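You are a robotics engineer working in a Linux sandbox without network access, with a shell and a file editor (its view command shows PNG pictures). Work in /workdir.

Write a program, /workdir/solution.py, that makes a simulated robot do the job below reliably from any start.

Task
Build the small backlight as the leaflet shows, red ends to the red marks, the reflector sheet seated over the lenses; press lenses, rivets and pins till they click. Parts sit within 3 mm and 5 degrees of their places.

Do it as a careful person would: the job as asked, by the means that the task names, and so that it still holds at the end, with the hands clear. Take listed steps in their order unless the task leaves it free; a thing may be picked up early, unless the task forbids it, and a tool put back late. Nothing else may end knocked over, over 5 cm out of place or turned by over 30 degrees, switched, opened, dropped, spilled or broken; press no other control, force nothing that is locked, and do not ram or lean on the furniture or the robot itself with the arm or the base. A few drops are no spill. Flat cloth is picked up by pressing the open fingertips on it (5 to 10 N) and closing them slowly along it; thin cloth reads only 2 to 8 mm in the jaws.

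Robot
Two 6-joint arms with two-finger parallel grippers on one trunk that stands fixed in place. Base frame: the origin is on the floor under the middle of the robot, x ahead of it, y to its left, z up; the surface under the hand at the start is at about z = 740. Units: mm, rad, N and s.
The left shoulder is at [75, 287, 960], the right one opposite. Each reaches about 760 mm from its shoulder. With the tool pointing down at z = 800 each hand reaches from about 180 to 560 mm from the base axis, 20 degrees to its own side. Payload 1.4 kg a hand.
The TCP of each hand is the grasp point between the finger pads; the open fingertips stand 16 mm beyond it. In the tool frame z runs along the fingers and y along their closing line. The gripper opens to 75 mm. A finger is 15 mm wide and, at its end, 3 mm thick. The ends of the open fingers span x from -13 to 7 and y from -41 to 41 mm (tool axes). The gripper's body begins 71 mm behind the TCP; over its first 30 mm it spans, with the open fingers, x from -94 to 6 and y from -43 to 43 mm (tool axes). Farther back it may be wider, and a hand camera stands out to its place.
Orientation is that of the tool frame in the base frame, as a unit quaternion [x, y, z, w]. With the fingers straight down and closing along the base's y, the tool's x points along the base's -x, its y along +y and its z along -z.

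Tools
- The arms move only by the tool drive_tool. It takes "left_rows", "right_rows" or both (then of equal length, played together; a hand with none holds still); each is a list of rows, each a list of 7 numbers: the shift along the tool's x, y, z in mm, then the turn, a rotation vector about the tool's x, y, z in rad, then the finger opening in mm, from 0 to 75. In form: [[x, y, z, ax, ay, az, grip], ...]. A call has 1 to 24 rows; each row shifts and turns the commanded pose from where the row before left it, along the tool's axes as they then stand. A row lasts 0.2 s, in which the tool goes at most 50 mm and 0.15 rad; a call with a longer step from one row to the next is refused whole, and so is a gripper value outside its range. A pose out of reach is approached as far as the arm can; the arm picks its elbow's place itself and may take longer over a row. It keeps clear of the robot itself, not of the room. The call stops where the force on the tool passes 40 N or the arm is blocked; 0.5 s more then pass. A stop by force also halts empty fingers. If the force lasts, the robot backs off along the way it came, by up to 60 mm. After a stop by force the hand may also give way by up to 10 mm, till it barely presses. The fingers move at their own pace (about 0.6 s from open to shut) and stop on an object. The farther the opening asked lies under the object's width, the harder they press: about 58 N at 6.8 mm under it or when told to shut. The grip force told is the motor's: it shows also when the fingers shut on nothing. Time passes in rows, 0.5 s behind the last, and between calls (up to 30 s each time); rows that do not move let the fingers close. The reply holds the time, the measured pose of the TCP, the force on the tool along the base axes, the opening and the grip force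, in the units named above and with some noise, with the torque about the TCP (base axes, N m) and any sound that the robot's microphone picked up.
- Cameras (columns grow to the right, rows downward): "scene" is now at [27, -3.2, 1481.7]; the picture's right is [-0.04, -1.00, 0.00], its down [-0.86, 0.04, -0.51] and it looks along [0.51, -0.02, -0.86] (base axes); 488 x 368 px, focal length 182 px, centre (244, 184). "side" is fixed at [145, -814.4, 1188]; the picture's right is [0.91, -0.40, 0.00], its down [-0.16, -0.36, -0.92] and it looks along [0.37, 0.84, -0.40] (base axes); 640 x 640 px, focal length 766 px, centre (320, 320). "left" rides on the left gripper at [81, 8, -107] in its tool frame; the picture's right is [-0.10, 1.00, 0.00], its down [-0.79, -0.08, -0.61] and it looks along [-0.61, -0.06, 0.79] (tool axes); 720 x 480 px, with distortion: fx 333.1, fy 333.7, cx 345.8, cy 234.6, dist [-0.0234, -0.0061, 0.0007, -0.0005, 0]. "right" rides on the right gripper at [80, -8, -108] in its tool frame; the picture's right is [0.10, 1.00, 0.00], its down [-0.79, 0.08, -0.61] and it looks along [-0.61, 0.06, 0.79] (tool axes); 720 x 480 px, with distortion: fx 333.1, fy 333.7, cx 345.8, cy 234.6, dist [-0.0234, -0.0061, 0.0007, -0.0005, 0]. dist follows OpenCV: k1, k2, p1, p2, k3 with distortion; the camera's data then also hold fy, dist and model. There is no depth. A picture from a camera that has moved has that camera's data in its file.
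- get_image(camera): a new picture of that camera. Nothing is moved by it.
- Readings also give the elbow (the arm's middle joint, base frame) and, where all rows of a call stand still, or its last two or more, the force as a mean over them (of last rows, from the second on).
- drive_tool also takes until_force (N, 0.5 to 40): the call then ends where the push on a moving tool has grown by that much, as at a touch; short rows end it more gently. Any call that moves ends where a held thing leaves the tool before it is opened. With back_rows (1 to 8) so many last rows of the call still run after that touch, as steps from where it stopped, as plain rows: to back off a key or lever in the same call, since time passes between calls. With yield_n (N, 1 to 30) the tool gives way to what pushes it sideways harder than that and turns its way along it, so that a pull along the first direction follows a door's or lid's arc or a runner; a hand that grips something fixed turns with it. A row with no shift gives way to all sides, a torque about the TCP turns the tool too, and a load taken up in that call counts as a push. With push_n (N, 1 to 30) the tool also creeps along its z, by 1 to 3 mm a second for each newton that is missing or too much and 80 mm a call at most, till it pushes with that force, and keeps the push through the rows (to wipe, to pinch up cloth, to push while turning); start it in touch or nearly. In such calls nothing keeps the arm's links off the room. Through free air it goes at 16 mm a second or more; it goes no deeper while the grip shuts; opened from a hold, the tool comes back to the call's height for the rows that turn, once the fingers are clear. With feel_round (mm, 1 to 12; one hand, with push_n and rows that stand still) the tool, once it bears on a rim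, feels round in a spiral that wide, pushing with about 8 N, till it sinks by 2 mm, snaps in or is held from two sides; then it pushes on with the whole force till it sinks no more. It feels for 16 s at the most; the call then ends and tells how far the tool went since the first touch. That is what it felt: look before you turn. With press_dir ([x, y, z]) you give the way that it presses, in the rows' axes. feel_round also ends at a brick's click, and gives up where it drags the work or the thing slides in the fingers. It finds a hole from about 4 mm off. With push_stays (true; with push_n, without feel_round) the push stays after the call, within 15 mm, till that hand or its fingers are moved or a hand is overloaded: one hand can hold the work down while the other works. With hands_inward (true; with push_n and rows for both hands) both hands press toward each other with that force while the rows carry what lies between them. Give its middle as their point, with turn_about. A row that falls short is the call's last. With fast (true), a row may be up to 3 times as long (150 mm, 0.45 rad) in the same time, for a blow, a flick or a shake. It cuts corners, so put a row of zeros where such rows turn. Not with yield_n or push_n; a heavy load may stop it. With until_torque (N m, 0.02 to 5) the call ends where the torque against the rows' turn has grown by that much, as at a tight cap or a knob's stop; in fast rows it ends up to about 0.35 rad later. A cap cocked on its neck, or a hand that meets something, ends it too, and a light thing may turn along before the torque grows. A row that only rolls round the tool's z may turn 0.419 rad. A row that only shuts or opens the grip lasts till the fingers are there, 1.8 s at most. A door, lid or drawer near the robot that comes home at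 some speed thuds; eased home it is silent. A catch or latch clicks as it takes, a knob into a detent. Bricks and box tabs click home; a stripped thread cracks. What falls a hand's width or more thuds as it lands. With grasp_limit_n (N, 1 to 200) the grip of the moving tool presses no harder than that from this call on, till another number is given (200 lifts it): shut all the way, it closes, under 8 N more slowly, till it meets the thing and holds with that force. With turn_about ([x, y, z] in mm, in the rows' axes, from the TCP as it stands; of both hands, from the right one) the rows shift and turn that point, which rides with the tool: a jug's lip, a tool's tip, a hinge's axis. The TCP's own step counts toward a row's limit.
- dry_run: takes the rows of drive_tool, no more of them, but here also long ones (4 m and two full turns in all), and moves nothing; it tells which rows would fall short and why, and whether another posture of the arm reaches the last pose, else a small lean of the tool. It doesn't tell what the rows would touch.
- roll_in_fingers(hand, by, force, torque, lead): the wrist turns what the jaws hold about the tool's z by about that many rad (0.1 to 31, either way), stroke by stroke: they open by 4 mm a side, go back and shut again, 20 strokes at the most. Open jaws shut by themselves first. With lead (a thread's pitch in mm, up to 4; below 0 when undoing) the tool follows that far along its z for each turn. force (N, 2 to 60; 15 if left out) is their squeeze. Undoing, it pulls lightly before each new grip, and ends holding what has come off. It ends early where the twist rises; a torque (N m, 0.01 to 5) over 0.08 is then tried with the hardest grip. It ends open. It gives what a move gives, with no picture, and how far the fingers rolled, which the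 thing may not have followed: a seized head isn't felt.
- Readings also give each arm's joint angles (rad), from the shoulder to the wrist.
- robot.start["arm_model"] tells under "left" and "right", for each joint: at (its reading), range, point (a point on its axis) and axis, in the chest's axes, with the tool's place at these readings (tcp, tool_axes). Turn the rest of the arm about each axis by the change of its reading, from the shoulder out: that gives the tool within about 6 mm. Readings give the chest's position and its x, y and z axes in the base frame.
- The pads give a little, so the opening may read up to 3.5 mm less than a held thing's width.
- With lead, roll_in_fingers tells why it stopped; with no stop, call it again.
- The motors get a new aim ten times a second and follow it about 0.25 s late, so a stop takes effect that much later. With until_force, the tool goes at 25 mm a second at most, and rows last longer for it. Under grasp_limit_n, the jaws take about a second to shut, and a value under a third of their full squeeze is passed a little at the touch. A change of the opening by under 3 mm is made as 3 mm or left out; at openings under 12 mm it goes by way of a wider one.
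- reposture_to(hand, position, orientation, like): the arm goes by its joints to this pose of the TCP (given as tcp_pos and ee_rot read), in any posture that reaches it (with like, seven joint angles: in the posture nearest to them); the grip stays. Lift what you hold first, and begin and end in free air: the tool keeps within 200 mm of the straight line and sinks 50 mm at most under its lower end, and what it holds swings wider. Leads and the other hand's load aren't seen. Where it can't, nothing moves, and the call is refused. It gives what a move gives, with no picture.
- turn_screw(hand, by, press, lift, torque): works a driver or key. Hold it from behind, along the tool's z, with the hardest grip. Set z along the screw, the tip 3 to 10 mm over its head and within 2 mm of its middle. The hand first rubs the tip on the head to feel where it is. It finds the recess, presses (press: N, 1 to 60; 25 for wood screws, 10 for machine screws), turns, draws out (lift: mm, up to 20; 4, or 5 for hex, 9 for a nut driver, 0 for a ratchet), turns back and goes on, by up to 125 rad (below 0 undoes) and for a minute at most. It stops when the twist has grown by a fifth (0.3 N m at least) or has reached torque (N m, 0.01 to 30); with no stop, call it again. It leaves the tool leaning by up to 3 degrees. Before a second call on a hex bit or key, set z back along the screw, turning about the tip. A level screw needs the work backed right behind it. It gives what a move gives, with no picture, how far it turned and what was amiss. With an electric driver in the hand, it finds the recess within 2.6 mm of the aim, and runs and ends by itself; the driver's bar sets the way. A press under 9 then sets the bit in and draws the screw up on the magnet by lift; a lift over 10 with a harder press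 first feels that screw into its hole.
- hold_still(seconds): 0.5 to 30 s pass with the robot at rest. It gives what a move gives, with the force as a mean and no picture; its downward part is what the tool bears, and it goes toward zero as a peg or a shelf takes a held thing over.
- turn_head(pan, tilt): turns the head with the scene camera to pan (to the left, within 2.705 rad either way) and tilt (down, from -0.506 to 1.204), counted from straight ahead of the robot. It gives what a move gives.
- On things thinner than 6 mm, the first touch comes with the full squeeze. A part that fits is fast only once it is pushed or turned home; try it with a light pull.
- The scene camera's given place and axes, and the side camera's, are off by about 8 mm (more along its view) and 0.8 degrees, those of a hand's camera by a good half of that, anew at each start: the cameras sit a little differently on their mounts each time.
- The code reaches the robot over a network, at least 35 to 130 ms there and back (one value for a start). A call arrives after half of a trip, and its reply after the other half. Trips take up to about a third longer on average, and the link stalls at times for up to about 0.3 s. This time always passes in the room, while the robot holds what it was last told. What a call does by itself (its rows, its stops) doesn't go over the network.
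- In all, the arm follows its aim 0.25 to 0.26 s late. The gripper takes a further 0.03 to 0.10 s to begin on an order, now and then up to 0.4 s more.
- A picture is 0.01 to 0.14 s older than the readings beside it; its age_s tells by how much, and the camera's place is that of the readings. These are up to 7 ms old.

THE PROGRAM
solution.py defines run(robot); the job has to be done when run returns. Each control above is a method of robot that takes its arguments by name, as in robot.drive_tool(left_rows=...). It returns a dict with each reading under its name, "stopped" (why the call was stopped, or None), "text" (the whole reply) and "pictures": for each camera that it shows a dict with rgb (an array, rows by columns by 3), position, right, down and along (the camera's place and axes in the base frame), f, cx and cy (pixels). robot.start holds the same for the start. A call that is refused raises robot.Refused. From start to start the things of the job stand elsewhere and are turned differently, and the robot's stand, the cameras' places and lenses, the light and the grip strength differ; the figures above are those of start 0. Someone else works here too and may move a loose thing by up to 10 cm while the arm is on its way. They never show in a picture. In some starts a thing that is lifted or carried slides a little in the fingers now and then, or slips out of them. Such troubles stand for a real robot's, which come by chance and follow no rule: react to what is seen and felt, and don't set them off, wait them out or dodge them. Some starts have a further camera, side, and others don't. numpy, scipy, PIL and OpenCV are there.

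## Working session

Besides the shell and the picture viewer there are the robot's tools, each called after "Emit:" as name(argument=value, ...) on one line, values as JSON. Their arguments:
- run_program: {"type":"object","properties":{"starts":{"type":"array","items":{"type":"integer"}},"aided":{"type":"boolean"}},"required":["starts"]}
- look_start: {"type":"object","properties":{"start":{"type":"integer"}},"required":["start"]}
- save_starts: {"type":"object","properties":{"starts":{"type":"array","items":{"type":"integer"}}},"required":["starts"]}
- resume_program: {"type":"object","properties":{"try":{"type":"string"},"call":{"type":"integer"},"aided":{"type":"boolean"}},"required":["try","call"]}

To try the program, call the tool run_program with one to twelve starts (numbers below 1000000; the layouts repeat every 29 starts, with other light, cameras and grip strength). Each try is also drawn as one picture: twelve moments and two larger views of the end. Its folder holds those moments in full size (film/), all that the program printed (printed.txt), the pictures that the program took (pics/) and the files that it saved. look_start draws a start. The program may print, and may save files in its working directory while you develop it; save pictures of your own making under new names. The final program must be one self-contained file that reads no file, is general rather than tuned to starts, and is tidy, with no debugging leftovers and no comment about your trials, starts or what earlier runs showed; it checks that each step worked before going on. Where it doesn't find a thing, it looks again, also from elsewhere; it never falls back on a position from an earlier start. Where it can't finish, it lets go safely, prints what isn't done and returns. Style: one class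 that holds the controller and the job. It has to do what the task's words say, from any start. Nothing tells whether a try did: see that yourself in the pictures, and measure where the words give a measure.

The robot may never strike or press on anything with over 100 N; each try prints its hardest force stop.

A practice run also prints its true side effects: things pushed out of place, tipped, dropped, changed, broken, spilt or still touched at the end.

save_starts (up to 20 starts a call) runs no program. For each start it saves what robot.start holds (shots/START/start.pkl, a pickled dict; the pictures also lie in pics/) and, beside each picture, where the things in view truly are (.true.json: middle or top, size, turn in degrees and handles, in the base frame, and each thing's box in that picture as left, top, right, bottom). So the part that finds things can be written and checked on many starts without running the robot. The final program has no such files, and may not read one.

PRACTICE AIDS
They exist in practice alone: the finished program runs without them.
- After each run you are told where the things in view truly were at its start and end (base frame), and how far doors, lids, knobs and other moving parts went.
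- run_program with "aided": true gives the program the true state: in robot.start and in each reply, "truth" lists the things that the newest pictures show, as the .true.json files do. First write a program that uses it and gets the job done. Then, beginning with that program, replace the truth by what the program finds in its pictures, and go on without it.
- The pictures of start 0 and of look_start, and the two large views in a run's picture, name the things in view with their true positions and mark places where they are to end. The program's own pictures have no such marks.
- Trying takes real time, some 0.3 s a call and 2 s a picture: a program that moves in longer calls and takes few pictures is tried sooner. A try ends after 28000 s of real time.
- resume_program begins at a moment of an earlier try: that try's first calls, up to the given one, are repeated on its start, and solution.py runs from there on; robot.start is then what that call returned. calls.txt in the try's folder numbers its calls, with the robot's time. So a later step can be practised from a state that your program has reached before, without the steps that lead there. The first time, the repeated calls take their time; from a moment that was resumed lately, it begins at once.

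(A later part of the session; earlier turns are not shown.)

View /workdir/tmp/m.png

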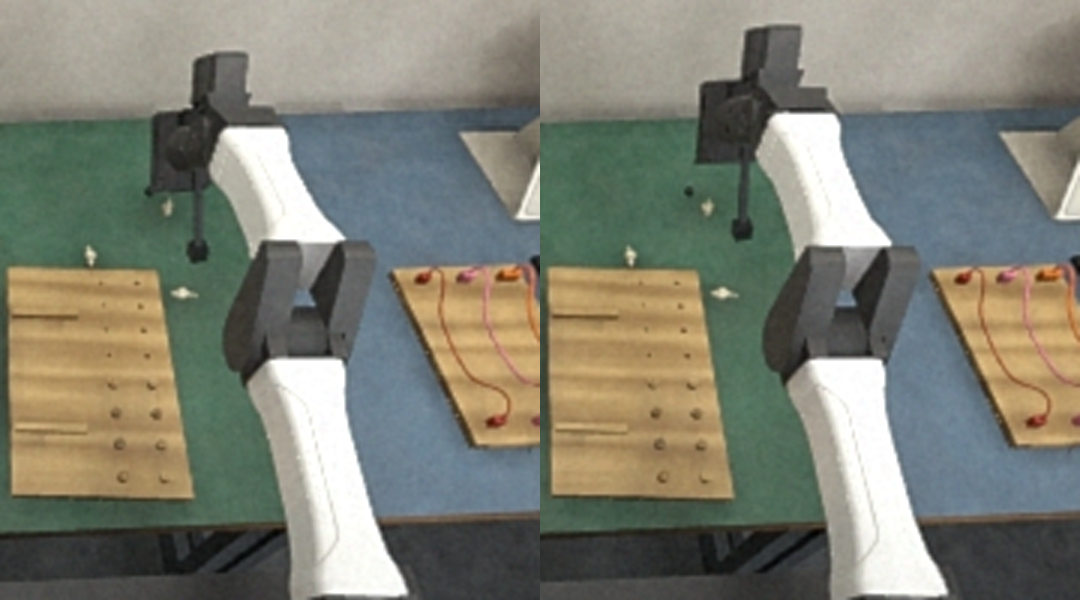

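```bash
cd /workdir && wc -l src/* && cat src/00_head* src/10_kin* src/40_motion*
```

```text
  266 src/00_head.py
   60 src/10_kin.py
  157 src/20_filter.py
  190 src/30_vision.py
   91 src/35_parts.py
  154 src/40_motion.py
  237 src/45_plan.py
  134 src/50_find.py
  169 src/55_look.py
  262 src/60_job.py
   23 src/70_run.py
 1743 total
"""Builds the small backlight: strips, lenses, reflector sheet, rivets, pins.

The arms' readings are off by millimetres and degrees, so everything is guided
by the hand cameras. Each camera is calibrated on the outline of its own
fingers. One Kalman filter then learns the errors of both arms together with
the places of all things, from the round marks that the things carry.
Poses are 4 x 4 matrices; units are mm, rad and N.
"""
import itertools
from types import SimpleNamespace as Record

import cv2
import numpy as np
from numpy.linalg import inv as inverse
from scipy import ndimage
from scipy.linalg import block_diag

DEG = np.pi / 180
HANDS = ("left", "right")
UP = np.array([0.0, 0.0, 1.0])

# The arms. Joint angles count from the posture with the upper arm upright, the
# forearm level and the tool down; the left arm is the mirror of the right one.
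SHOULDER = {"left": np.array([60.0, 300, 960]), "right": np.array([60.0, -300, 960])}
JOINT_SIGN = {"left": np.array([-1.0, 1, 1, 1, -1, -1]), "right": np.ones(6)}
JOINT_ZERO = np.array([0, 0, 1, 1, 1, 0]) * np.pi / 2
JOINT_AXES = np.array([[0.0, 0, 1], [0, 1, 0], [0, 1, 0], [0, 1, 0], [-1, 0, 0], [0, 0, -1]])
LINKS = np.array([[20, 0, 0], [0, 0, 264], [245, 0, 60], [0, 0, -74], [0, 0, 0], [-44, 0, -166.3]])
JOINT_LOW = np.array([-2.5, -1.53, 0.45, -1.53, 0.04, -2.059]) - JOINT_ZERO
JOINT_HIGH = np.array([2.5, 2.05, 3.05, 1.535, 3.1, 2.059]) - JOINT_ZERO
JOINT_STIFFNESS = np.array([350e3, 350e3, 350e3, 40e3, 40e3, 40e3])

# An arm's errors, their usual size and their spread: turn and shift of its foot, joint
# offsets, sag of four joints, turn and shift of the tool, the play of the joints, and
# the shoulder's sag under the forearm.
ARM_USUAL = np.r_[0, -1.2, 0, 0, 0, 0, 0, 0.65, 0.3, 0, 0, 0, 0.3, 0, 0.5, 0.4, np.zeros(12), 0.3] * DEG
ARM_SPREAD = np.r_[[0.5 * DEG] * 3, 14, 14, 10, np.array([1, 1, 1, 4, 3, 3]) * DEG,
                   np.array([0.25, 0.25, 0.3, 0.6]) * DEG, [0.4 * DEG] * 3, [0.6] * 3,
                   np.array([0.1, 0.04, 0.04, 0.08, 0.08, 0.12, 0.5]) * DEG]
PLAY = slice(22, 28)

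# The ways in which a thing's pose may be off: three shifts and three turns.
ON_THE_LEVEL = np.array([1.0, 1, 0, 0, 0, 1])
IN_THE_JAWS = np.array([1.0, 0.3, 1, 0.2, 1, 0.2])
ASKEW = np.array([1.4, 0.7, 1.4, 3.4, 1, 3.4])
IN_THE_PINCH = np.array([1.0, 1, 1, 10, 5, 5])
ANY_SHIFT = np.array([1.0, 1, 1, 0, 0, 0])
ANY_WAY = np.ones(6)

# Corners of a finger's outline in tool axes (y from its inner face), and the
# stretches between them that show against the background.
FINGER = np.array([[4.9, 0.15, 16], [5.6, 2.63, 16.37], [5.4, 7.6, -10.9],
                   [5.9, 14.35, -28], [-6.1, 0.03, 15.7], [-31.5, 0.45, -14]])
FINGERTIPS = np.array([0.0, 0, 16])
FINGER_EDGES = ((0, 1, 0.35, 0.65, 3), (1, 2, 0.12, 0.8, 12), (2, 3, 0.3, 1, 8),
                (4, 0, 0.25, 0.8, 5), (5, 4, 0.3, 0.9, 10))
FINGER_HULLS = (np.vstack([FINGER[[0, 1, 2, 4, 5]], [[5.4, 0, -11], [-6, 2.5, 15.7]]]),
                np.vstack([FINGER[[2, 3, 5]], [[5.4, 0, -11], [6, 0, -60], [6, 30, -60],
                                               [-75, 0, -55], [-75, 30, -60]]]))

# Balls that stand for the hand when it must keep clear of things: x, y, z, radius.
FINGER_BALLS = np.vstack([np.linspace(a, b, n) for a, b, n in (
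    ((5, 0, 16, 0), (-6, 0, 16, 0), 3), ((5, 2.6, 16, 0), (5.4, 7.6, -11, 2), 5),
    ((5.6, 11, -20, 2), (6, 30, -60, 3), 4), ((5.2, 0, 6, 1), (6, 0, -60, 3), 6),
    ((-6, 2.6, 16, 0), (-40, 12, -21, 2), 6), ((-14, 0, 6, 1), (-40, 0, -21, 2), 3),
    ((-55, 0, -29, 2), (-95, 0, -40, 2), 4), ((-55, 16, -29, 2), (-95, 20, -40, 2), 4),
    ((-95, 0, -50, 3), (-95, 0, -70, 3), 3), ((-95, 13, -50, 3), (-95, 16, -70, 3), 3),
    ((-95, 26, -50, 3), (-95, 32, -70, 3), 3))])
HAND_BALLS = np.array([(x, y, -80, 10) for x in (0, -45, -90) for y in (-43, -15, 15, 43)]
                      + [(x, 0, -120, 8) for x in (20, 40, 60)]
                      + [(-44 + 35 * x, 35 * y, z, 10) for x, y in ((1, 0), (-1, 0), (0, 1), (0, -1))
                         for z in (-130, -180, -240)])
CAMERA_BALLS = np.array([(x, y, z, 2) for x in (-11, 0, 11) for y in (-11, 11) for z in (-2, -13, -24)])

# Heights: the table's in the base frame, the others above the table.
TABLE = 740.0
BOARD_TOP = 12.0
PAN_FLOOR = 8.0
PAN_RAILS = 11.0
PAN_RIM = 39.0
CRUISE = 50.0

# Postures: degrees outward from the shoulder, reach, height, degrees of lean.
PARKED = (65, 240, 990, 0)

# Ways for a hand to evade things: how far up, how far back, degrees of lean.
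EVASIONS = np.array(list(itertools.product((0, 8, 16, 25, 35, 50, 70, 100, 140, 180), range(0, 241, 20), (0, 15))))

# Ways to look at a thing: distance, degrees of twist and degrees of lean.
VIEWPOINTS = ((250, 0, 15), (220, 40, 5), (300, -30, 15))

# Places in the pan, whose x runs away from the red end.
STRIP_ROWS = (-34.0, 34.0)
LED_STEPS = (-103.0, -35.0, 35.0, 103.0)
RIVET_HOLES = tuple((x, y) for x in (-70.0, 70.0) for y in (-59.0, 59.0))
PIN_HOLES = tuple((x, 0.0) for x in (-125.0, -69.0, 69.0, 125.0))

SEATS = {
    "strip": [(0.0, y, PAN_FLOOR) for y in STRIP_ROWS],
    "lens": [(x, y, PAN_RAILS) for x in LED_STEPS for y in STRIP_ROWS],
    "sheet": [(0.0, 0.0, PAN_RAILS)],
    "rivet": [(x, y, PAN_RAILS - 7.5) for x, y in RIVET_HOLES],
    "pin": [(x, y, PAN_RAILS - 7.5) for x, y in PIN_HOLES],
}

# Places on the wooden board that holds the strips and the lenses.
STRIP_RESTS = ((0.0, 82.0, 22.0), (0.0, 32.0, 22.0))
LENS_POSTS = tuple((x, y, 21.0) for x in (-145.0, -103.0, -61.0, -19.0) for y in (-25.0, -75.0))
BOARD_HOLES = tuple((x, -75.0, BOARD_TOP - 9) for x in (25.0, 65.0, 105.0, 145.0))

# Round marks of the large things: x, y, z (from the underside), radius, look.
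DARK, BRIGHT, YELLOW = range(3)
MARKS = {
    "pan": np.array([(x, y, PAN_RAILS, 2.75, DARK) for x, y in PIN_HOLES]
                    + [(x, y, PAN_RAILS, 2.0, DARK) for x, y in RIVET_HOLES]
                    + [(x, y, 39.4, 1.9, BRIGHT) for x in range(-160, 161, 80) for y in (-106, 106)]),
    "board": np.array([(x, y, 12, r, DARK) for x in (25, 65, 105, 145)
                       for y, r in ((-25, 2.55), (-75, 3.55))]),
    "sheet": np.array([(x, y, 0.6, 10.5, DARK) for x in LED_STEPS for y in STRIP_ROWS]
                      + [(x, y, 0.6, 4.5, DARK) for x in (-126, 0, 126) for y in STRIP_ROWS]
                      + [(x, y, 0.6, 4.5, DARK) for x, y in PIN_HOLES]
                      + [(x, y, 0.6, 3.7, DARK) for x, y in RIVET_HOLES]
                      + [(x, y, 0.6, 1.5, DARK) for x in (-35, 35) for y in (-16, -8, 8, 16)]),
    "strip": np.array([(x, 0, 2.9, 2.5, DARK) for x in (-126, 0)]
                      + [(x, 0, 3.0, 2.2, YELLOW) for x in (-16, 16)]
                      + [(x, 0, 5.3, 1.8, YELLOW) for x in LED_STEPS]),
}
HALF_SIZE = {"pan": (184, 109), "board": (165, 102), "sheet": (174, 99), "strip": (135, 9)}

# How they look from afar: their material, the height of their rim, and the cells that gaps in them span.
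LOOKS = {"pan": ("grey", 37, 1), "board": ("wood", 12, 17), "sheet": ("white", 26, 1), "strip": ("white", 15, 1)}

# Profiles of the round parts: radius and height of each ring, from below.
PROFILES = {
    "lens": np.array([(9.5, 0), (9.5, 1.5), (9, 3), (9, 6.3), (8.3, 7.6), (6, 9)]),
    "rivet": np.array([(0.7, 0), (2, 3), (2, 9), (7, 9), (7, 16.5), (5.5, 18)]),
    "pin": np.array([(1.2, 0), (2.8, 3.5), (2.8, 9), (7, 9), (7, 18), (3.2, 18), (0.7, 34)]),
}

# The middle of their thick part, and the tilts in degrees at which they can rest.
MIDDLE = {"lens": 4.5, "rivet": 13.5, "pin": 13.5}
TILTS = {"lens": (0,), "rivet": (0, 55, 90, 180), "pin": (0, 90)}

# How parts are handled, in the leaflet's order: their width in the jaws, the opening to go
# round them and to let go, the squeeze, the height of the fingers' lowest corner on them,
# how far above their seat they are lined up and let go, and the hardest push on them.
HANDLING = {
    "strip": Record(width=17, around=30, loose=23, squeeze=30, low=0.4, above=12.5, drop=2.5, push=7),
    "lens": Record(width=17.4, around=32, loose=27, squeeze=50, low=2.2, above=5, drop=0, push=22),
    "sheet": Record(width=0, around=14, loose=6, squeeze=25, low=0.0, above=13, drop=9, push=0),
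    "rivet": Record(width=12.5, around=26, loose=23, squeeze=50, low=11.5, above=12, drop=0, push=22),
    "pin": Record(width=12.5, around=26, loose=23, squeeze=50, low=11.5, above=12, drop=0, push=22),
}
SHEET_BITE = 14.0
GIVE = 0.22
DEEPER = 2.2
RELAY_COST = 6.0
MOST_FAILURES = 12

# The map of how high things stand: its corner, its cell and its number of cells.
MAP_CORNER = np.array([50.0, -750.0])
MAP_CELL = 2.0
MAP_SHAPE = (500, 850)
MAP_CELLS = (np.moveaxis(np.indices(MAP_SHAPE), 0, -1) + 0.5) * MAP_CELL + MAP_CORNER
MAP_REACH = np.linalg.norm(np.abs(MAP_CELLS) - SHOULDER["left"][:2], axis=-1)
TABLE_AND_STAND = np.where(np.all(np.abs(MAP_CELLS) < (170, 425), -1), 900, TABLE).astype(np.float32)


Setback = RuntimeError


def shift(x=0.0, y=0.0, z=0.0):
    pose = np.eye(4)
    pose[:3, 3] = x, y, z
    return pose


def turn(x=0.0, y=0.0, z=0.0):
    pose = np.eye(4)
    pose[:3, :3] = cv2.Rodrigues(np.array([x, y, z], float))[0]
    return pose


def turn_of(pose):
    """The rotation vector of a pose."""
    rotation = pose[:3, :3]
    sine = (rotation - rotation.T)[[2, 0, 1], [1, 2, 0]] / 2
    size = np.linalg.norm(sine)
    return sine * np.arctan2(size, (np.trace(rotation) - 1) / 2) / max(size, 1e-12)


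def part_of(pose, share):
    return shift(*share * pose[:3, 3]) @ turn(*share * turn_of(pose))


def apply(pose, points):
    """Points in the axes of a pose (or of each of a stack of poses), in the outer axes."""
    origin = pose[:3, 3] if pose.ndim == 2 else pose[..., None, :3, 3]
    return np.asarray(points, float) @ np.swapaxes(pose[..., :3, :3], -1, -2) + origin


def wrap(angle):
    return (angle + np.pi) % (2 * np.pi) - np.pi


def length(vectors):
    return np.linalg.norm(vectors, axis=-1)


def slopes(function, at, step=1e-5):
    """The value of a function and its Jacobian, by finite differences."""
    value = function(at)
    columns = [(function(at + step * unit) - value) / step for unit in np.eye(len(at))]
    return value, np.array(columns).T


def pointing_down(heading, lean=0.0):
    """The tool with its camera facing `heading`, the fingers leaning that way by `lean`."""
    return turn(z=heading) @ turn(y=np.pi - lean)


def optics_of(picture):
    """What it takes to project into a picture: the lens, and the camera's pose as given."""
    camera = shift(*picture["position"])
    left, _, right = np.linalg.svd(np.array([picture["right"], picture["down"], picture["along"]]).T)
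    camera[:3, :3] = left @ right
    return Record(camera=camera, rgb=np.asarray(picture["rgb"], np.float32), edges=None,
                  focal=np.array([picture["f"], picture.get("fy", picture["f"])]),
                  centre=np.array([picture["cx"], picture["cy"]]),
                  distortion=np.array(picture.get("dist", np.zeros(5)), float))


class BacklightBuilder:
    """The controller of the two arms and the job."""

    def __init__(self, robot):
        self.robot = robot
        self.state = np.zeros(0)
        self.covariance = np.zeros((0, 0))
        self.things = []
        self.pan = None
        self.clicked = False
        self.setbacks = self.failures = 0
        self.last_loss = SHOULDER["right"][:2]
        self.head_error = np.eye(4)
        self.table = np.zeros(MAP_SHAPE, bool)
        self.fixtures = TABLE_AND_STAND
        self.arms = {hand: Record(index=self.add_states(ARM_SPREAD), grip=75.0, held=None, lag=np.eye(4))
                     for hand in HANDS}
        self.read(robot.start)
        for hand, arm in self.arms.items():
            arm.command, arm.seen_at = self.forward(hand, arm.joints), arm.joints
            arm.mount = inverse(arm.command) @ optics_of(robot.start["pictures"][hand]).camera
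            self.anchor(hand)

    def read(self, reply):
        """Takes in a reply. The joint readings are refined by the finer reading of the TCP."""
        self.reading = reply
        for hand, arm in self.arms.items():
            joints = JOINT_SIGN[hand] * (np.delete(reply[hand + "_joint angles"], 2) - JOINT_ZERO)
            tcp, jacobian = slopes(lambda q: self.forward(hand, q)[:3, 3], joints)
            gap = np.array(reply[hand + "_tcp_pos"]) - tcp
            arm.joints = joints + jacobian.T @ np.linalg.solve(jacobian @ jacobian.T + 3000 * np.eye(3), gap)
            arm.width = reply[hand + "_width"]
            arm.force = np.array(reply.get(hand + "_mean force", reply[hand + "_wrist_force"]))

    # ------------------------------------------------------------ kinematics

    @staticmethod
    def forward(hand, joints):
        pose = shift(*SHOULDER[hand])
        for axis, angle, link in zip(JOINT_AXES, joints, LINKS):
            pose[:3, :3] = pose[:3, :3] @ cv2.Rodrigues(axis * angle)[0]
            pose[:3, 3] += pose[:3, :3] @ link
        pose[:3, [0, 2]] *= -1
        return pose

    @staticmethod
    def backward(hand, poses):
        """The joint angles for one or many tool poses; NaN where the arm is too short."""
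        across, closing, along, tcp = np.moveaxis(poses[..., :3, :], -1, 0)
        x, y, z = np.moveaxis(tcp + LINKS[5, 2] * along + LINKS[5, 0] * across - SHOULDER[hand], -1, 0)
        swing = np.arctan2(y, x)

        def aside(axis):
            return axis[..., 1] * np.cos(swing) - axis[..., 0] * np.sin(swing)

        pitch = np.arctan2(-along[..., 0] * np.cos(swing) - along[..., 1] * np.sin(swing), -along[..., 2])
        out = np.hypot(x, y) - LINKS[0, 0] - LINKS[3, 2] * np.sin(pitch)
        up = z - LINKS[3, 2] * np.cos(pitch)
        upper, fore = length(LINKS[1:3])
        cosine = (out ** 2 + up ** 2 - upper ** 2 - fore ** 2) / (2 * upper * fore)
        bend = np.arccos(np.where(np.abs(cosine) <= 1, cosine, np.nan))
        shoulder = np.arctan2(out, up) - np.arctan2(fore * np.sin(bend), upper + fore * cosine)
        elbow = bend - np.arctan2(LINKS[2, 0], LINKS[2, 2])
        return np.stack([swing, shoulder, elbow, pitch - shoulder - elbow, np.arcsin(np.clip(-aside(along), -1, 1)),
                         np.arctan2(aside(across), aside(closing))], -1)

    @staticmethod
    def joint_errors(joints, errors):
        upper, fore, hand = np.moveaxis(np.cumsum(joints[..., 1:4], -1), -1, 0)
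        sag = np.zeros(joints.shape)
        sag[..., 1:5] = errors[12:16] * np.stack([np.sin(upper), np.cos(fore), -np.sin(hand), -np.sin(joints[..., 4])], -1)
        sag[..., 1] += errors[28] * np.cos(fore)
        return errors[6:12] + sag + errors[PLAY]

    @staticmethod
    def end_errors(hand, errors):
        foot = shift(*(SHOULDER[hand] + errors[3:6])) @ turn(*errors[:3]) @ shift(*-SHOULDER[hand])
        return foot, shift(*errors[19:22]) @ turn(*errors[16:19])

    def tool_pose(self, hand, joints=None, errors=None):
        """Where the tool truly is at these joint readings, as far as known."""
        joints = self.arms[hand].joints if joints is None else joints
        errors = self.state[self.arms[hand].index] if errors is None else errors
        foot, tool = self.end_errors(hand, errors)
        return foot @ self.forward(hand, joints + self.joint_errors(joints, errors)) @ tool

    def joints_for(self, hand, poses):
        """The joint readings at which the tool truly has these poses; NaN out of reach."""
        errors = self.state[self.arms[hand].index]
        foot, tool = self.end_errors(hand, errors)
        true = self.backward(hand, inverse(foot) @ poses @ inverse(tool))
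        joints = true - self.joint_errors(true - errors[6:12], errors)
        return np.where(np.all((joints > JOINT_LOW) & (joints < JOINT_HIGH), -1, keepdims=True), joints, np.nan)

    # ---------------------------------------------------------------- motion

    def drive(self, hand, poses, still=2, pace=48, **options):
        """Sends the commanded pose along `poses`, by at most `pace` mm a row."""
        arm = self.arms[hand]
        path = [arm.command]
        for pose in poses:
            start, step = path[-1], inverse(path[-1]) @ pose
            count = int(max(length(step[:3, 3]) / pace, length(turn_of(step)) / 0.147)) + 1
            path += [start @ part_of(step, k / count) for k in range(1, count + 1)]
        path += [path[-1]] * still
        for first in range(0, len(path) - 1, 24):
            part = path[first:first + 25]
            steps = [inverse(a) @ b for a, b in zip(part, part[1:])]
            rows = [[float(v) for v in (*step[:3, 3], *turn_of(step), arm.grip)] for step in steps]
            self.read(self.robot.drive_tool(**{hand + "_rows": rows}, **options))
            arm.command = part[-1]
            sounds = str(self.reading.get("heard"))
            if "snap" in sounds or "pop" in sounds:
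                self.clicked = sounds.rfind("snap") > sounds.rfind("pop")
            if self.reading["stopped"] or "out of reach" in self.reading["text"]:
                arm.command, arm.lag = self.forward(hand, arm.joints), np.eye(4)
            if self.has_lost() and not arm.held and len(poses) < 2:
                return self.drive(hand, poses, still, pace)
            if self.reading["stopped"]:
                raise Setback(self.reading["stopped"])

    def has_lost(self):
        return "left the tool" in str(self.reading["stopped"])

    def note_landing(self, hand):
        """The arm lands a little off its command. Most of that recurs in the next move, a little of it for good."""
        arm = self.arms[hand]
        miss = inverse(arm.command) @ self.forward(hand, arm.joints)
        arm.command, arm.lag = arm.command @ part_of(miss, 0.05), part_of(miss, 0.65)

    def set_grip(self, hand, opening, force=None):
        self.arms[hand].grip = float(opening)
        self.drive(hand, [], still=1, **({"grasp_limit_n": force} if force else {}))

    def sweep(self, hand, start, end):
        """Postures from one to another, a row apart; a large load is carried at half the speed."""
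        held = self.arms[hand].held
        probe = [self.forward(hand, q) for q in np.linspace(start, end, 7)]
        rows = max(max(length(b[:3, 3] - a[:3, 3]) / 45, length(turn_of(inverse(a) @ b)) / 0.14)
                   for a, b in zip(probe, probe[1:]))
        return list(np.linspace(start, end, int(rows * (12 if held and held.kind in MARKS else 6)) + 2)[1:])

    def evade(self, hand, joints, heights):
        """This posture, or the nearest higher or more folded one in which hand and load clear these heights."""
        arm = self.arms[hand]
        balls, pose = self.hand_balls(hand, arm.grip), self.tool_pose(hand, joints)
        if arm.held:
            load = apply(self.local_pose(arm.held), self.body(arm.held.kind))
            balls = np.vstack([balls, np.pad(load, ((0, 0), (0, 1)))])
        if self.clearance(heights, pose, balls) > 0:
            return joints
        about = shift(*pose[:3, 3]) @ turn(z=joints[0])
        poses = about @ [shift(-back, 0, up) @ turn(y=-lean * DEG) for up, back, lean in EVASIONS] @ inverse(about) @ pose
        postures = self.joints_for(hand, poses)
        costs = EVASIONS @ [1, 1.5, 4] - 50 * np.minimum(self.clearance(heights, poses, balls), 0) + 0 * postures[:, 0]
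        return joints if np.isnan(costs).all() else postures[np.nanargmin(costs)]

    def travel(self, hand, joints):
        """Goes to a posture, over the low things and round the tall ones."""
        heights = self.height_map() + 8
        start, end = self.arms[hand].joints, self.evade(hand, joints, ndimage.maximum_filter(heights, 9))
        heights = np.maximum(ndimage.maximum_filter(heights, 31), TABLE + CRUISE)
        way = [self.evade(hand, q, heights) for q in [start] + self.sweep(hand, start, end)[:-1]]
        self.drive(hand, [self.forward(hand, q) for q in way + [end] if q is not start])
        self.note_landing(hand)

    def posture_for(self, hand, pose):
        """The joint readings for a pose; at the very end of its reach the arm may stay 2 mm short."""
        inward = (SHOULDER[hand] - pose[:3, 3])[:2]
        for short in range(3):
            joints = self.joints_for(hand, shift(*short * inward / length(inward)) @ pose)
            if not np.isnan(joints).any():
                return joints
        raise Setback(f"out of the {hand} arm's reach")

    def move(self, hand, pose, still=2, push=0):
        """Commands the tool straight to a pose nearby, and the joints so far beyond it as to press down with `push`."""
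        joints = self.posture_for(hand, pose)
        levers = slopes(lambda q: apply(self.tool_pose(hand, q), FINGERTIPS), joints)[1][2]
        command = self.forward(hand, joints - push * levers / JOINT_STIFFNESS) @ inverse(self.arms[hand].lag)
        self.drive(hand, [command], still, 14)

    def go(self, hand, pose, tolerance=(0.5, 0.5, 0.5), tries=1):
        """Moves through free air, and again as long as the fingertips land too far from their place."""
        for attempt in range(tries):
            miss = apply(self.tool_pose(hand), FINGERTIPS) - apply(pose, FINGERTIPS)
            if length(miss / tolerance) < 0.85 + 0.15 * attempt:
                break
            self.move(hand, pose)
            self.note_landing(hand)

    def lifted(self, hand, tool, most, least=0):
        """A tool pose raised as far as the arm allows; open fingers keep to their plane, to clear what is between them."""
        closing = tool[:3, 1] * (self.arms[hand].grip > 20)
        way = (UP - closing * closing[2]) / max(1 - closing[2] ** 2, 0.5)
        poses = np.array([shift(*height * way) for height in np.linspace(most, least, 8)]) @ tool
        return poses[np.argmin(np.isnan(self.joints_for(hand, poses)[:, 0]))]

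    def rise(self, hand, by):
        self.go(hand, self.lifted(hand, self.tool_pose(hand), by))

    def hover(self, hand, tool, above):
        """Travels to above a tool pose, high enough for the camera to look down on the spot."""
        camera = (tool @ self.arms[hand].mount)[2, 3] - apply(tool, FINGERTIPS)[2]
        height = max(above, min(95 - camera, 65 * length(tool[:2, 1]) ** 2))
        self.make_room_for(hand)
        self.travel(hand, self.posture_for(hand, self.lifted(hand, tool, height, above)))

    def take_posture(self, hand, outward, reach, height, lean):
        """Goes to a pose that is given from the shoulder, with angles in degrees."""
        heading = outward * DEG * np.sign(SHOULDER[hand][1])
        place = SHOULDER[hand][:2] + reach * np.array([np.cos(heading), np.sin(heading)])
        joints = self.backward(hand, shift(*place, height) @ pointing_down(heading, lean * DEG))
        if np.abs(joints - self.arms[hand].joints).max() > 0.1:
            self.travel(hand, joints)

    def make_room_for(self, hand):
        for other in HANDS:
            if other != hand:
                self.take_posture(other, *PARKED)

    def aim_at(self, point, distance, hands=HANDS, twist=0, lean=0):
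        """Brings a hand's camera to where it sees a point past fingers and rims; tells which hand."""
        walls = ndimage.maximum_filter(self.height_map(without=self.all_of(*PROFILES)), 7)
        heights, offers = np.maximum(ndimage.maximum_filter(walls, 9) + 15, TABLE + CRUISE), []
        foot = np.r_[point[:2], self.on_map(walls, point) + 6]
        ways = np.array(list(itertools.product(range(-105, 106, 15), range(-20, 51, 5), (16, 26), (0, 40, 80))))
        for hand in hands:
            arm = self.arms[hand]
            heading = np.arctan2(*(point - SHOULDER[hand])[1::-1])
            tools = np.array([shift(*point) @ pointing_down(heading + a * DEG, b * DEG)
                              @ shift(*-apply(arm.mount @ turn(x=above * DEG), (distance + farther) * UP))
                              for a, b, above, farther in ways])
            sights = (tools @ arm.mount)[:, None, :3, 3] - foot
            rays = foot + sights / length(sights)[..., None] * np.arange(2, 90, 3)[:, None]
            hidden = np.maximum(self.on_map(walls, rays) - rays[..., 2], 0).max(1)
            costs = (self.efforts(hand, tools, arm.grip, heights) + 2 * hidden
                     + length((ways - [twist, lean, 16, 0]) / [20, 20, 10, 30]) ** 2)
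            offers.append((costs.min(), hand, tools[costs.argmin()]))
        cost, hand, tool = min(offers)
        if np.isinf(cost):
            if distance > 400:
                raise Setback("no hand can look there")
            return self.aim_at(point, distance + 100, hands, twist, lean)
        self.make_room_for(hand)
        self.travel(hand, self.joints_for(hand, tool))
        return hand
```

```bash
cd /workdir && cat src/60_job* src/70_run*
```

```text
    # -------------------------------------------------------------- handling

    def approach(self, hand, target, tool, above):
        """Comes to hover over the pose that `tool()` gives, and makes sure that the target is there."""
        self.hover(hand, tool(), above)
        view = self.look(hand, target)
        if target is None or target.seen:
            return view
        if not self.inspect(target, [hand]):
            raise Setback(f"the {target.kind} is not where it was")
        self.hover(hand, tool(), above)
        return self.look(hand)

    def pick(self, carry):
        """Takes up a part.

        A lens on its post has to be taken too low to be pressed on with that hold.
        Fingers that come at a pin askew open wider on one side, to pass its spike.
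        """
        hand, part = carry.hand, carry.part
        arm, way = self.arms[hand], HANDLING[part.kind]
        pinch = part.kind == "sheet"
        on_post = part.kind == "lens" and tuple(part.rest[:3, 3]) in LENS_POSTS
        askew = carry.grasp[2, 1] * (part.kind in PROFILES and self.is_upright(part))
        wider = 8 * carry.grasp[2, 1] * (part.kind == "pin")

        def tool(back=0.0):
            return self.pose_of(part) @ carry.grasp @ shift(0, wider, -back * pinch)

        arm.grip = way.around + 2 * abs(wider) - 5 * abs(askew)
        self.loosen(part, 1.2 * ANY_SHIFT * (part.parent is None))
        self.approach(hand, part, lambda: tool(30), 15 if pinch else 35)
        self.go(hand, self.lifted(hand, tool(20), 2.5 * (not pinch)))
        self.look(hand, part)
        self.go(hand, shift(z=-DEEPER * on_post) @ tool(), (1, 1, 0.8 if self.is_upright(part) else 0.5), 5)
        if part.kind == "strip":
            self.move(hand, shift(z=-DEEPER) @ tool())
        if abs(wider) > 1:
            arm.grip, wider = arm.grip - 2 * abs(wider), 0
            self.move(hand, tool())
        self.set_grip(hand, 0, way.squeeze)
        if not -2.5 < arm.width - way.width < (2.5 if carry.stop.seat else 6):
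            self.set_grip(hand, way.around)
            part.examined = False
            raise Setback(f"the {part.kind} did not come into the jaws")
        off = inverse(self.tool_pose(hand)) @ tool()
        x, _, z = apply(off, FINGERTIPS)
        in_hand = shift(x, 0, z) @ turn(y=turn_of(off)[1]) @ shift(*-FINGERTIPS) @ inverse(carry.grasp)
        self.put(part, in_hand, IN_THE_PINCH if pinch else 0.2 * IN_THE_JAWS, hand=hand)
        arm.held, part.badly_held, part.seat = part, on_post or not carry.final, None
        self.rise(hand, 40)
        if not carry.stop.seat and not on_post:
            self.check_load(self.look(hand))

    def check_load(self, view):
        """Sees whether the part has slid in the fingers, and fails if it is gone."""
        arm = self.arms[view.hand]
        part = arm.held
        if arm.width < HANDLING[part.kind].width - 2.5:
            raise Setback(f"the {part.kind} has slipped")
        if part.kind != "lens":
            askew = part.kind in PROFILES and abs(part.rest[1, 2]) > 0.1
            self.loosen(part, 1.5 * (ASKEW if askew else IN_THE_JAWS))
            seen = self.track(view, part, 5 if part.kind == "sheet" else 2)
            if not seen and part.kind in PROFILES and self.has_swung(view, part):
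                raise Setback(f"the {part.kind} has turned in the fingers")

    def has_swung(self, view, part):
        """Looks whether a round part lies quite differently in the jaws, and if so, notes how."""
        held, middle = self.local_pose(part), MIDDLE[part.kind] * UP
        poses = [shift(*apply(held, middle)) @ turn(y=angle * DEG) @ shift(*-middle) for angle in range(0, 360, 10)]
        fits = [self.fit_outline(view, part.kind, self.tool_pose(view.hand) @ pose, 25) for pose in poses]
        alike = np.array(poses)[:, :3, 2] @ held[:3, 2]
        merits = np.array([fit.share * fit.merit for fit in fits]) * (1 + 0.2 * alike + 0.4 * (alike > 0.92))
        swung = merits.max() > 0.45 and alike[merits.argmax()] <= 0.92
        if swung:
            self.put(part, poses[merits.argmax()], 3 * IN_THE_JAWS, hand=view.hand)
            self.track_outline(view, part)
            part.badly_held = True
        return swung

    def deliver(self, carry):
        """Brings the held part to a stop and lets go of it, unless it doesn't go home there."""
        hand, part, stop = carry.hand, carry.part, carry.stop

        def tool(height, aside=(0, 0)):
            return shift(*aside, height) @ self.pose_of(stop.parent) @ carry.end @ inverse(self.local_pose(part))

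        target = self.chain(stop.parent)[-1] if stop.parent and part.kind != "sheet" else None
        self.check_load(self.approach(hand, target, lambda: tool(stop.above), 30))
        self.go(hand, tool(stop.above + 2))
        if stop.seat or stop.above > 10:
            self.check_load(self.look(hand))
        if stop.seat and HANDLING[part.kind].push:
            if not self.press_home(hand, tool):
                part.badly_held = True
                self.failures += 1
                return self.rise(hand, 35)
        else:
            self.go(hand, tool(stop.above), (0.7, 0.7, 3), 3 * (stop.above > 10))
            self.go(hand, tool(stop.drop + 0.5))
            self.move(hand, tool(stop.drop - 1.5), still=0)
        self.let_go(hand, carry.end, stop.parent)
        part.seat = stop.seat
        if stop.seat and part.kind in MARKS:
            self.check_seat(part)
        elif stop.seat and not self.clicked:
            part.seat = None
            raise Setback(f"the {part.kind} has come off again")

    def press_home(self, hand, tool):
        """Presses the held part into its seat, after a miss where that most likely still is; tells whether it went."""
        arm = self.arms[hand]
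        part, way = arm.held, HANDLING[arm.held.kind]

        def off_seat():
            return apply(self.tool_pose(hand), FINGERTIPS) - apply(tool(0), FINGERTIPS)

        def is_home():
            return self.clicked if part.kind in PROFILES else off_seat()[2] < 4.5

        offsets = np.moveaxis(np.mgrid[-20:21, -20:21], 0, -1) / 4
        belief = (1 + (length(offsets) / 2.2) ** 2 + (offsets @ tool(0)[:2, 1] / 1.5) ** 2) ** -2
        self.clicked = False
        for attempt in range(6):
            aim = offsets.reshape(-1, 2)[ndimage.gaussian_filter(belief, 2.5).argmax()]
            self.go(hand, tool(way.above, aim), (0.7, 0.7, 2), 3)
            if attempt % 2:
                self.check_load(self.look(hand))
            unloaded, height, push = arm.force[2], way.above - 4, 0
            self.go(hand, tool(height, aim), (0.5, 0.5, 3), 3)
            landed, most = off_seat()[:2], way.push * (1 + 0.13 * min(attempt, 2))
            while not is_home() and height > -12 and push < 40 and length(off_seat()[:2] - landed) < 5:
                borne = arm.force[2] - unloaded
                if borne > most or (borne > 12 and off_seat()[2] + GIVE * borne > 6.5):
                    break
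                if borne < 4 and not push:
                    height -= 5 if height > 0 else 3
                else:
                    push += np.clip(most - borne, 4, 11)
                self.move(hand, tool(height, aim), 1, push)
            if push:
                self.move(hand, tool(height, aim), 0)
            for thing in [self.pan] + self.all_of("strip"):
                self.loosen(thing, 0.3 * ON_THE_LEVEL)
            if is_home():
                return True
            belief *= 1 - 0.93 * np.exp(-(length(offsets - (landed + aim) / 2) / 1.3) ** 4)
        return False

    def let_go(self, hand, pose, parent):
        arm = self.arms[hand]
        part = arm.held
        self.set_grip(hand, HANDLING[part.kind].loose)
        arm.held = None
        self.put(part, pose, ON_THE_LEVEL, parent)
        if not self.is_upright(part):
            on_its_side = self.lying(part.kind, np.arctan2(pose[1, 2], pose[0, 2]) / DEG, 90)
            self.put(part, shift(*apply(pose, MIDDLE[part.kind] * UP)[:2], TABLE) @ on_its_side, 2 * ON_THE_LEVEL)
        if part.kind == "sheet":
            self.go(hand, self.tool_pose(hand) @ shift(z=-30))
        self.rise(hand, 35)

    def check_seat(self, part):
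        """Measures whether a strip or the sheet lies flat in its seat."""
        self.loosen(part, np.array([2, 2, 3, 3 * (part.kind == "sheet"), 3, 2]))
        seen = self.inspect(part)
        corners = self.body(part.kind)
        off = np.abs(apply(self.local_pose(part), corners) - apply(part.rest, corners)).max(0)
        if not seen or np.any(off > (2.5, 2.5, 3)):
            part.seat, part.examined = None, seen
            raise Setback(f"the {part.kind} is not in its seat")
        self.put(part, part.rest, 0.5 * ON_THE_LEVEL, self.pan)

    def count_seated(self):
        """Looks whether all round parts that were fitted are still there."""
        unseen = [part for part in self.all_of(*PROFILES) if part.seat]
        for distance, twist, lean in VIEWPOINTS * 2:
            middle = np.mean([self.pose_of(part)[:3, 3] for part in unseen], 0)
            view = self.look(self.aim_at(middle, distance, twist=twist, lean=lean), self.pan)
            unseen = [part for part in unseen if self.fit_outline(view, part.kind, self.pose_of(part), 4).share < 0.55]
            if not unseen:
                return
        for thing in unseen if self.pan.seen else [self.pan]:
            thing.examined, thing.seat = False, None
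        raise Setback(f"a {unseen[0].kind} is missing from its seat")

    def withdraw(self):
        """Gets the hands clear after a setback, and notes what they have lost."""
        for hand, arm in self.arms.items():
            part = arm.held
            lost = self.has_lost()
            if apply(self.tool_pose(hand), FINGERTIPS)[2] < TABLE + CRUISE:
                self.rise(hand, 35)
            if part:
                self.drive(hand, [], still=3)
            if part and (lost or arm.width < HANDLING[part.kind].width - 2.5):
                arm.held, part.examined = None, False
                self.put(part, shift(*self.pose_of(part)[:2, 3], TABLE), ON_THE_LEVEL)
                self.set_grip(hand, 20)
        for part in self.all_of(*PROFILES):
            if not part.examined:
                self.last_loss = self.pose_of(part)[:2, 3]
                self.forget(part)

    def take_stock(self):
        """Finds again the large things that are not where they were."""
        view = self.overview()
        for thing in self.all_of(*MARKS):
            if thing.hand or thing.seat:
                continue
            moved = all(length((pose - self.pose_of(thing))[:2, 3]) > 25 for pose in self.locate(view, thing.kind))
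            if (moved or not thing.examined) and not (thing.examined and self.inspect(thing)):
                self.find_large(thing, view)

    # --------------------------------------------------------------- the job

    def free_seats(self, kind):
        return [seat for seat in SEATS[kind] if all(part.seat != seat for part in self.all_of(kind))]

    def next_pair(self, kind):
        """The free seat that is the hardest to reach, and the part that is best brought there."""
        seat = max(self.free_seats(kind), key=lambda seat: min(
            length(apply(self.pose_of(self.pan), seat) - SHOULDER[hand]) for hand in HANDS))
        loose = [part for part in self.all_of(kind) if not part.seat]
        if not loose:
            raise Setback(f"a {kind} is not to be found")
        return seat, min(loose, key=lambda part: (not part.hand, self.plan(part, seat, False).cost))

    def fit_one(self, kind):
        """Brings one part of a kind to its seat."""
        loose = [part for part in self.all_of(kind) if not part.seat]
        if kind in self.lacking() and (not loose or self.failures == 1) and not any(part.hand for part in loose):
            self.search([kind])
        seat, part = self.next_pair(kind)
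        for _ in range(7):
            if not part.hand:
                self.pick(self.next_carry(part, seat))
            self.deliver(self.next_carry(part, seat))
            if part.seat:
                return
        raise Setback(f"a {kind} does not get to its place")

    def build(self):
        self.survey()
        for kind in HANDLING:
            while self.free_seats(kind):
                try:
                    if self.failures:
                        self.withdraw()
                        self.take_stock()
                    self.fit_one(kind)
                    self.failures = 0
                    if kind in PROFILES and not self.free_seats(kind):
                        self.count_seated()
                except (Setback, self.robot.Refused) as setback:
                    print("Setback:", setback)
                    self.setbacks, self.failures = self.setbacks + 1, self.failures + 1
                    if self.failures > MOST_FAILURES:
                        raise
        self.make_room_for(None)


    def give_up(self):
        """Puts down what the hands hold and takes them out of the way."""
        for hand, arm in self.arms.items():
            try:
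                if arm.held:
                    arm.held.badly_held = True
                    self.deliver(self.next_carry(arm.held, SEATS[arm.held.kind][0]))
                self.take_posture(hand, *PARKED)
            except (Setback, self.robot.Refused) as setback:
                print(f"The {hand} hand could not finish clearing up:", setback)
                self.set_grip(hand, 30)


def run(robot):
    builder = BacklightBuilder(robot)
    try:
        builder.build()
        print("The backlight is built.")
    except (Setback, robot.Refused) as setback:
        builder.give_up()
        print(f"Stopped because {setback}. Not fitted:",
              ", ".join(f"{len(builder.free_seats(kind))} x {kind}" for kind in HANDLING if builder.free_seats(kind)))
```

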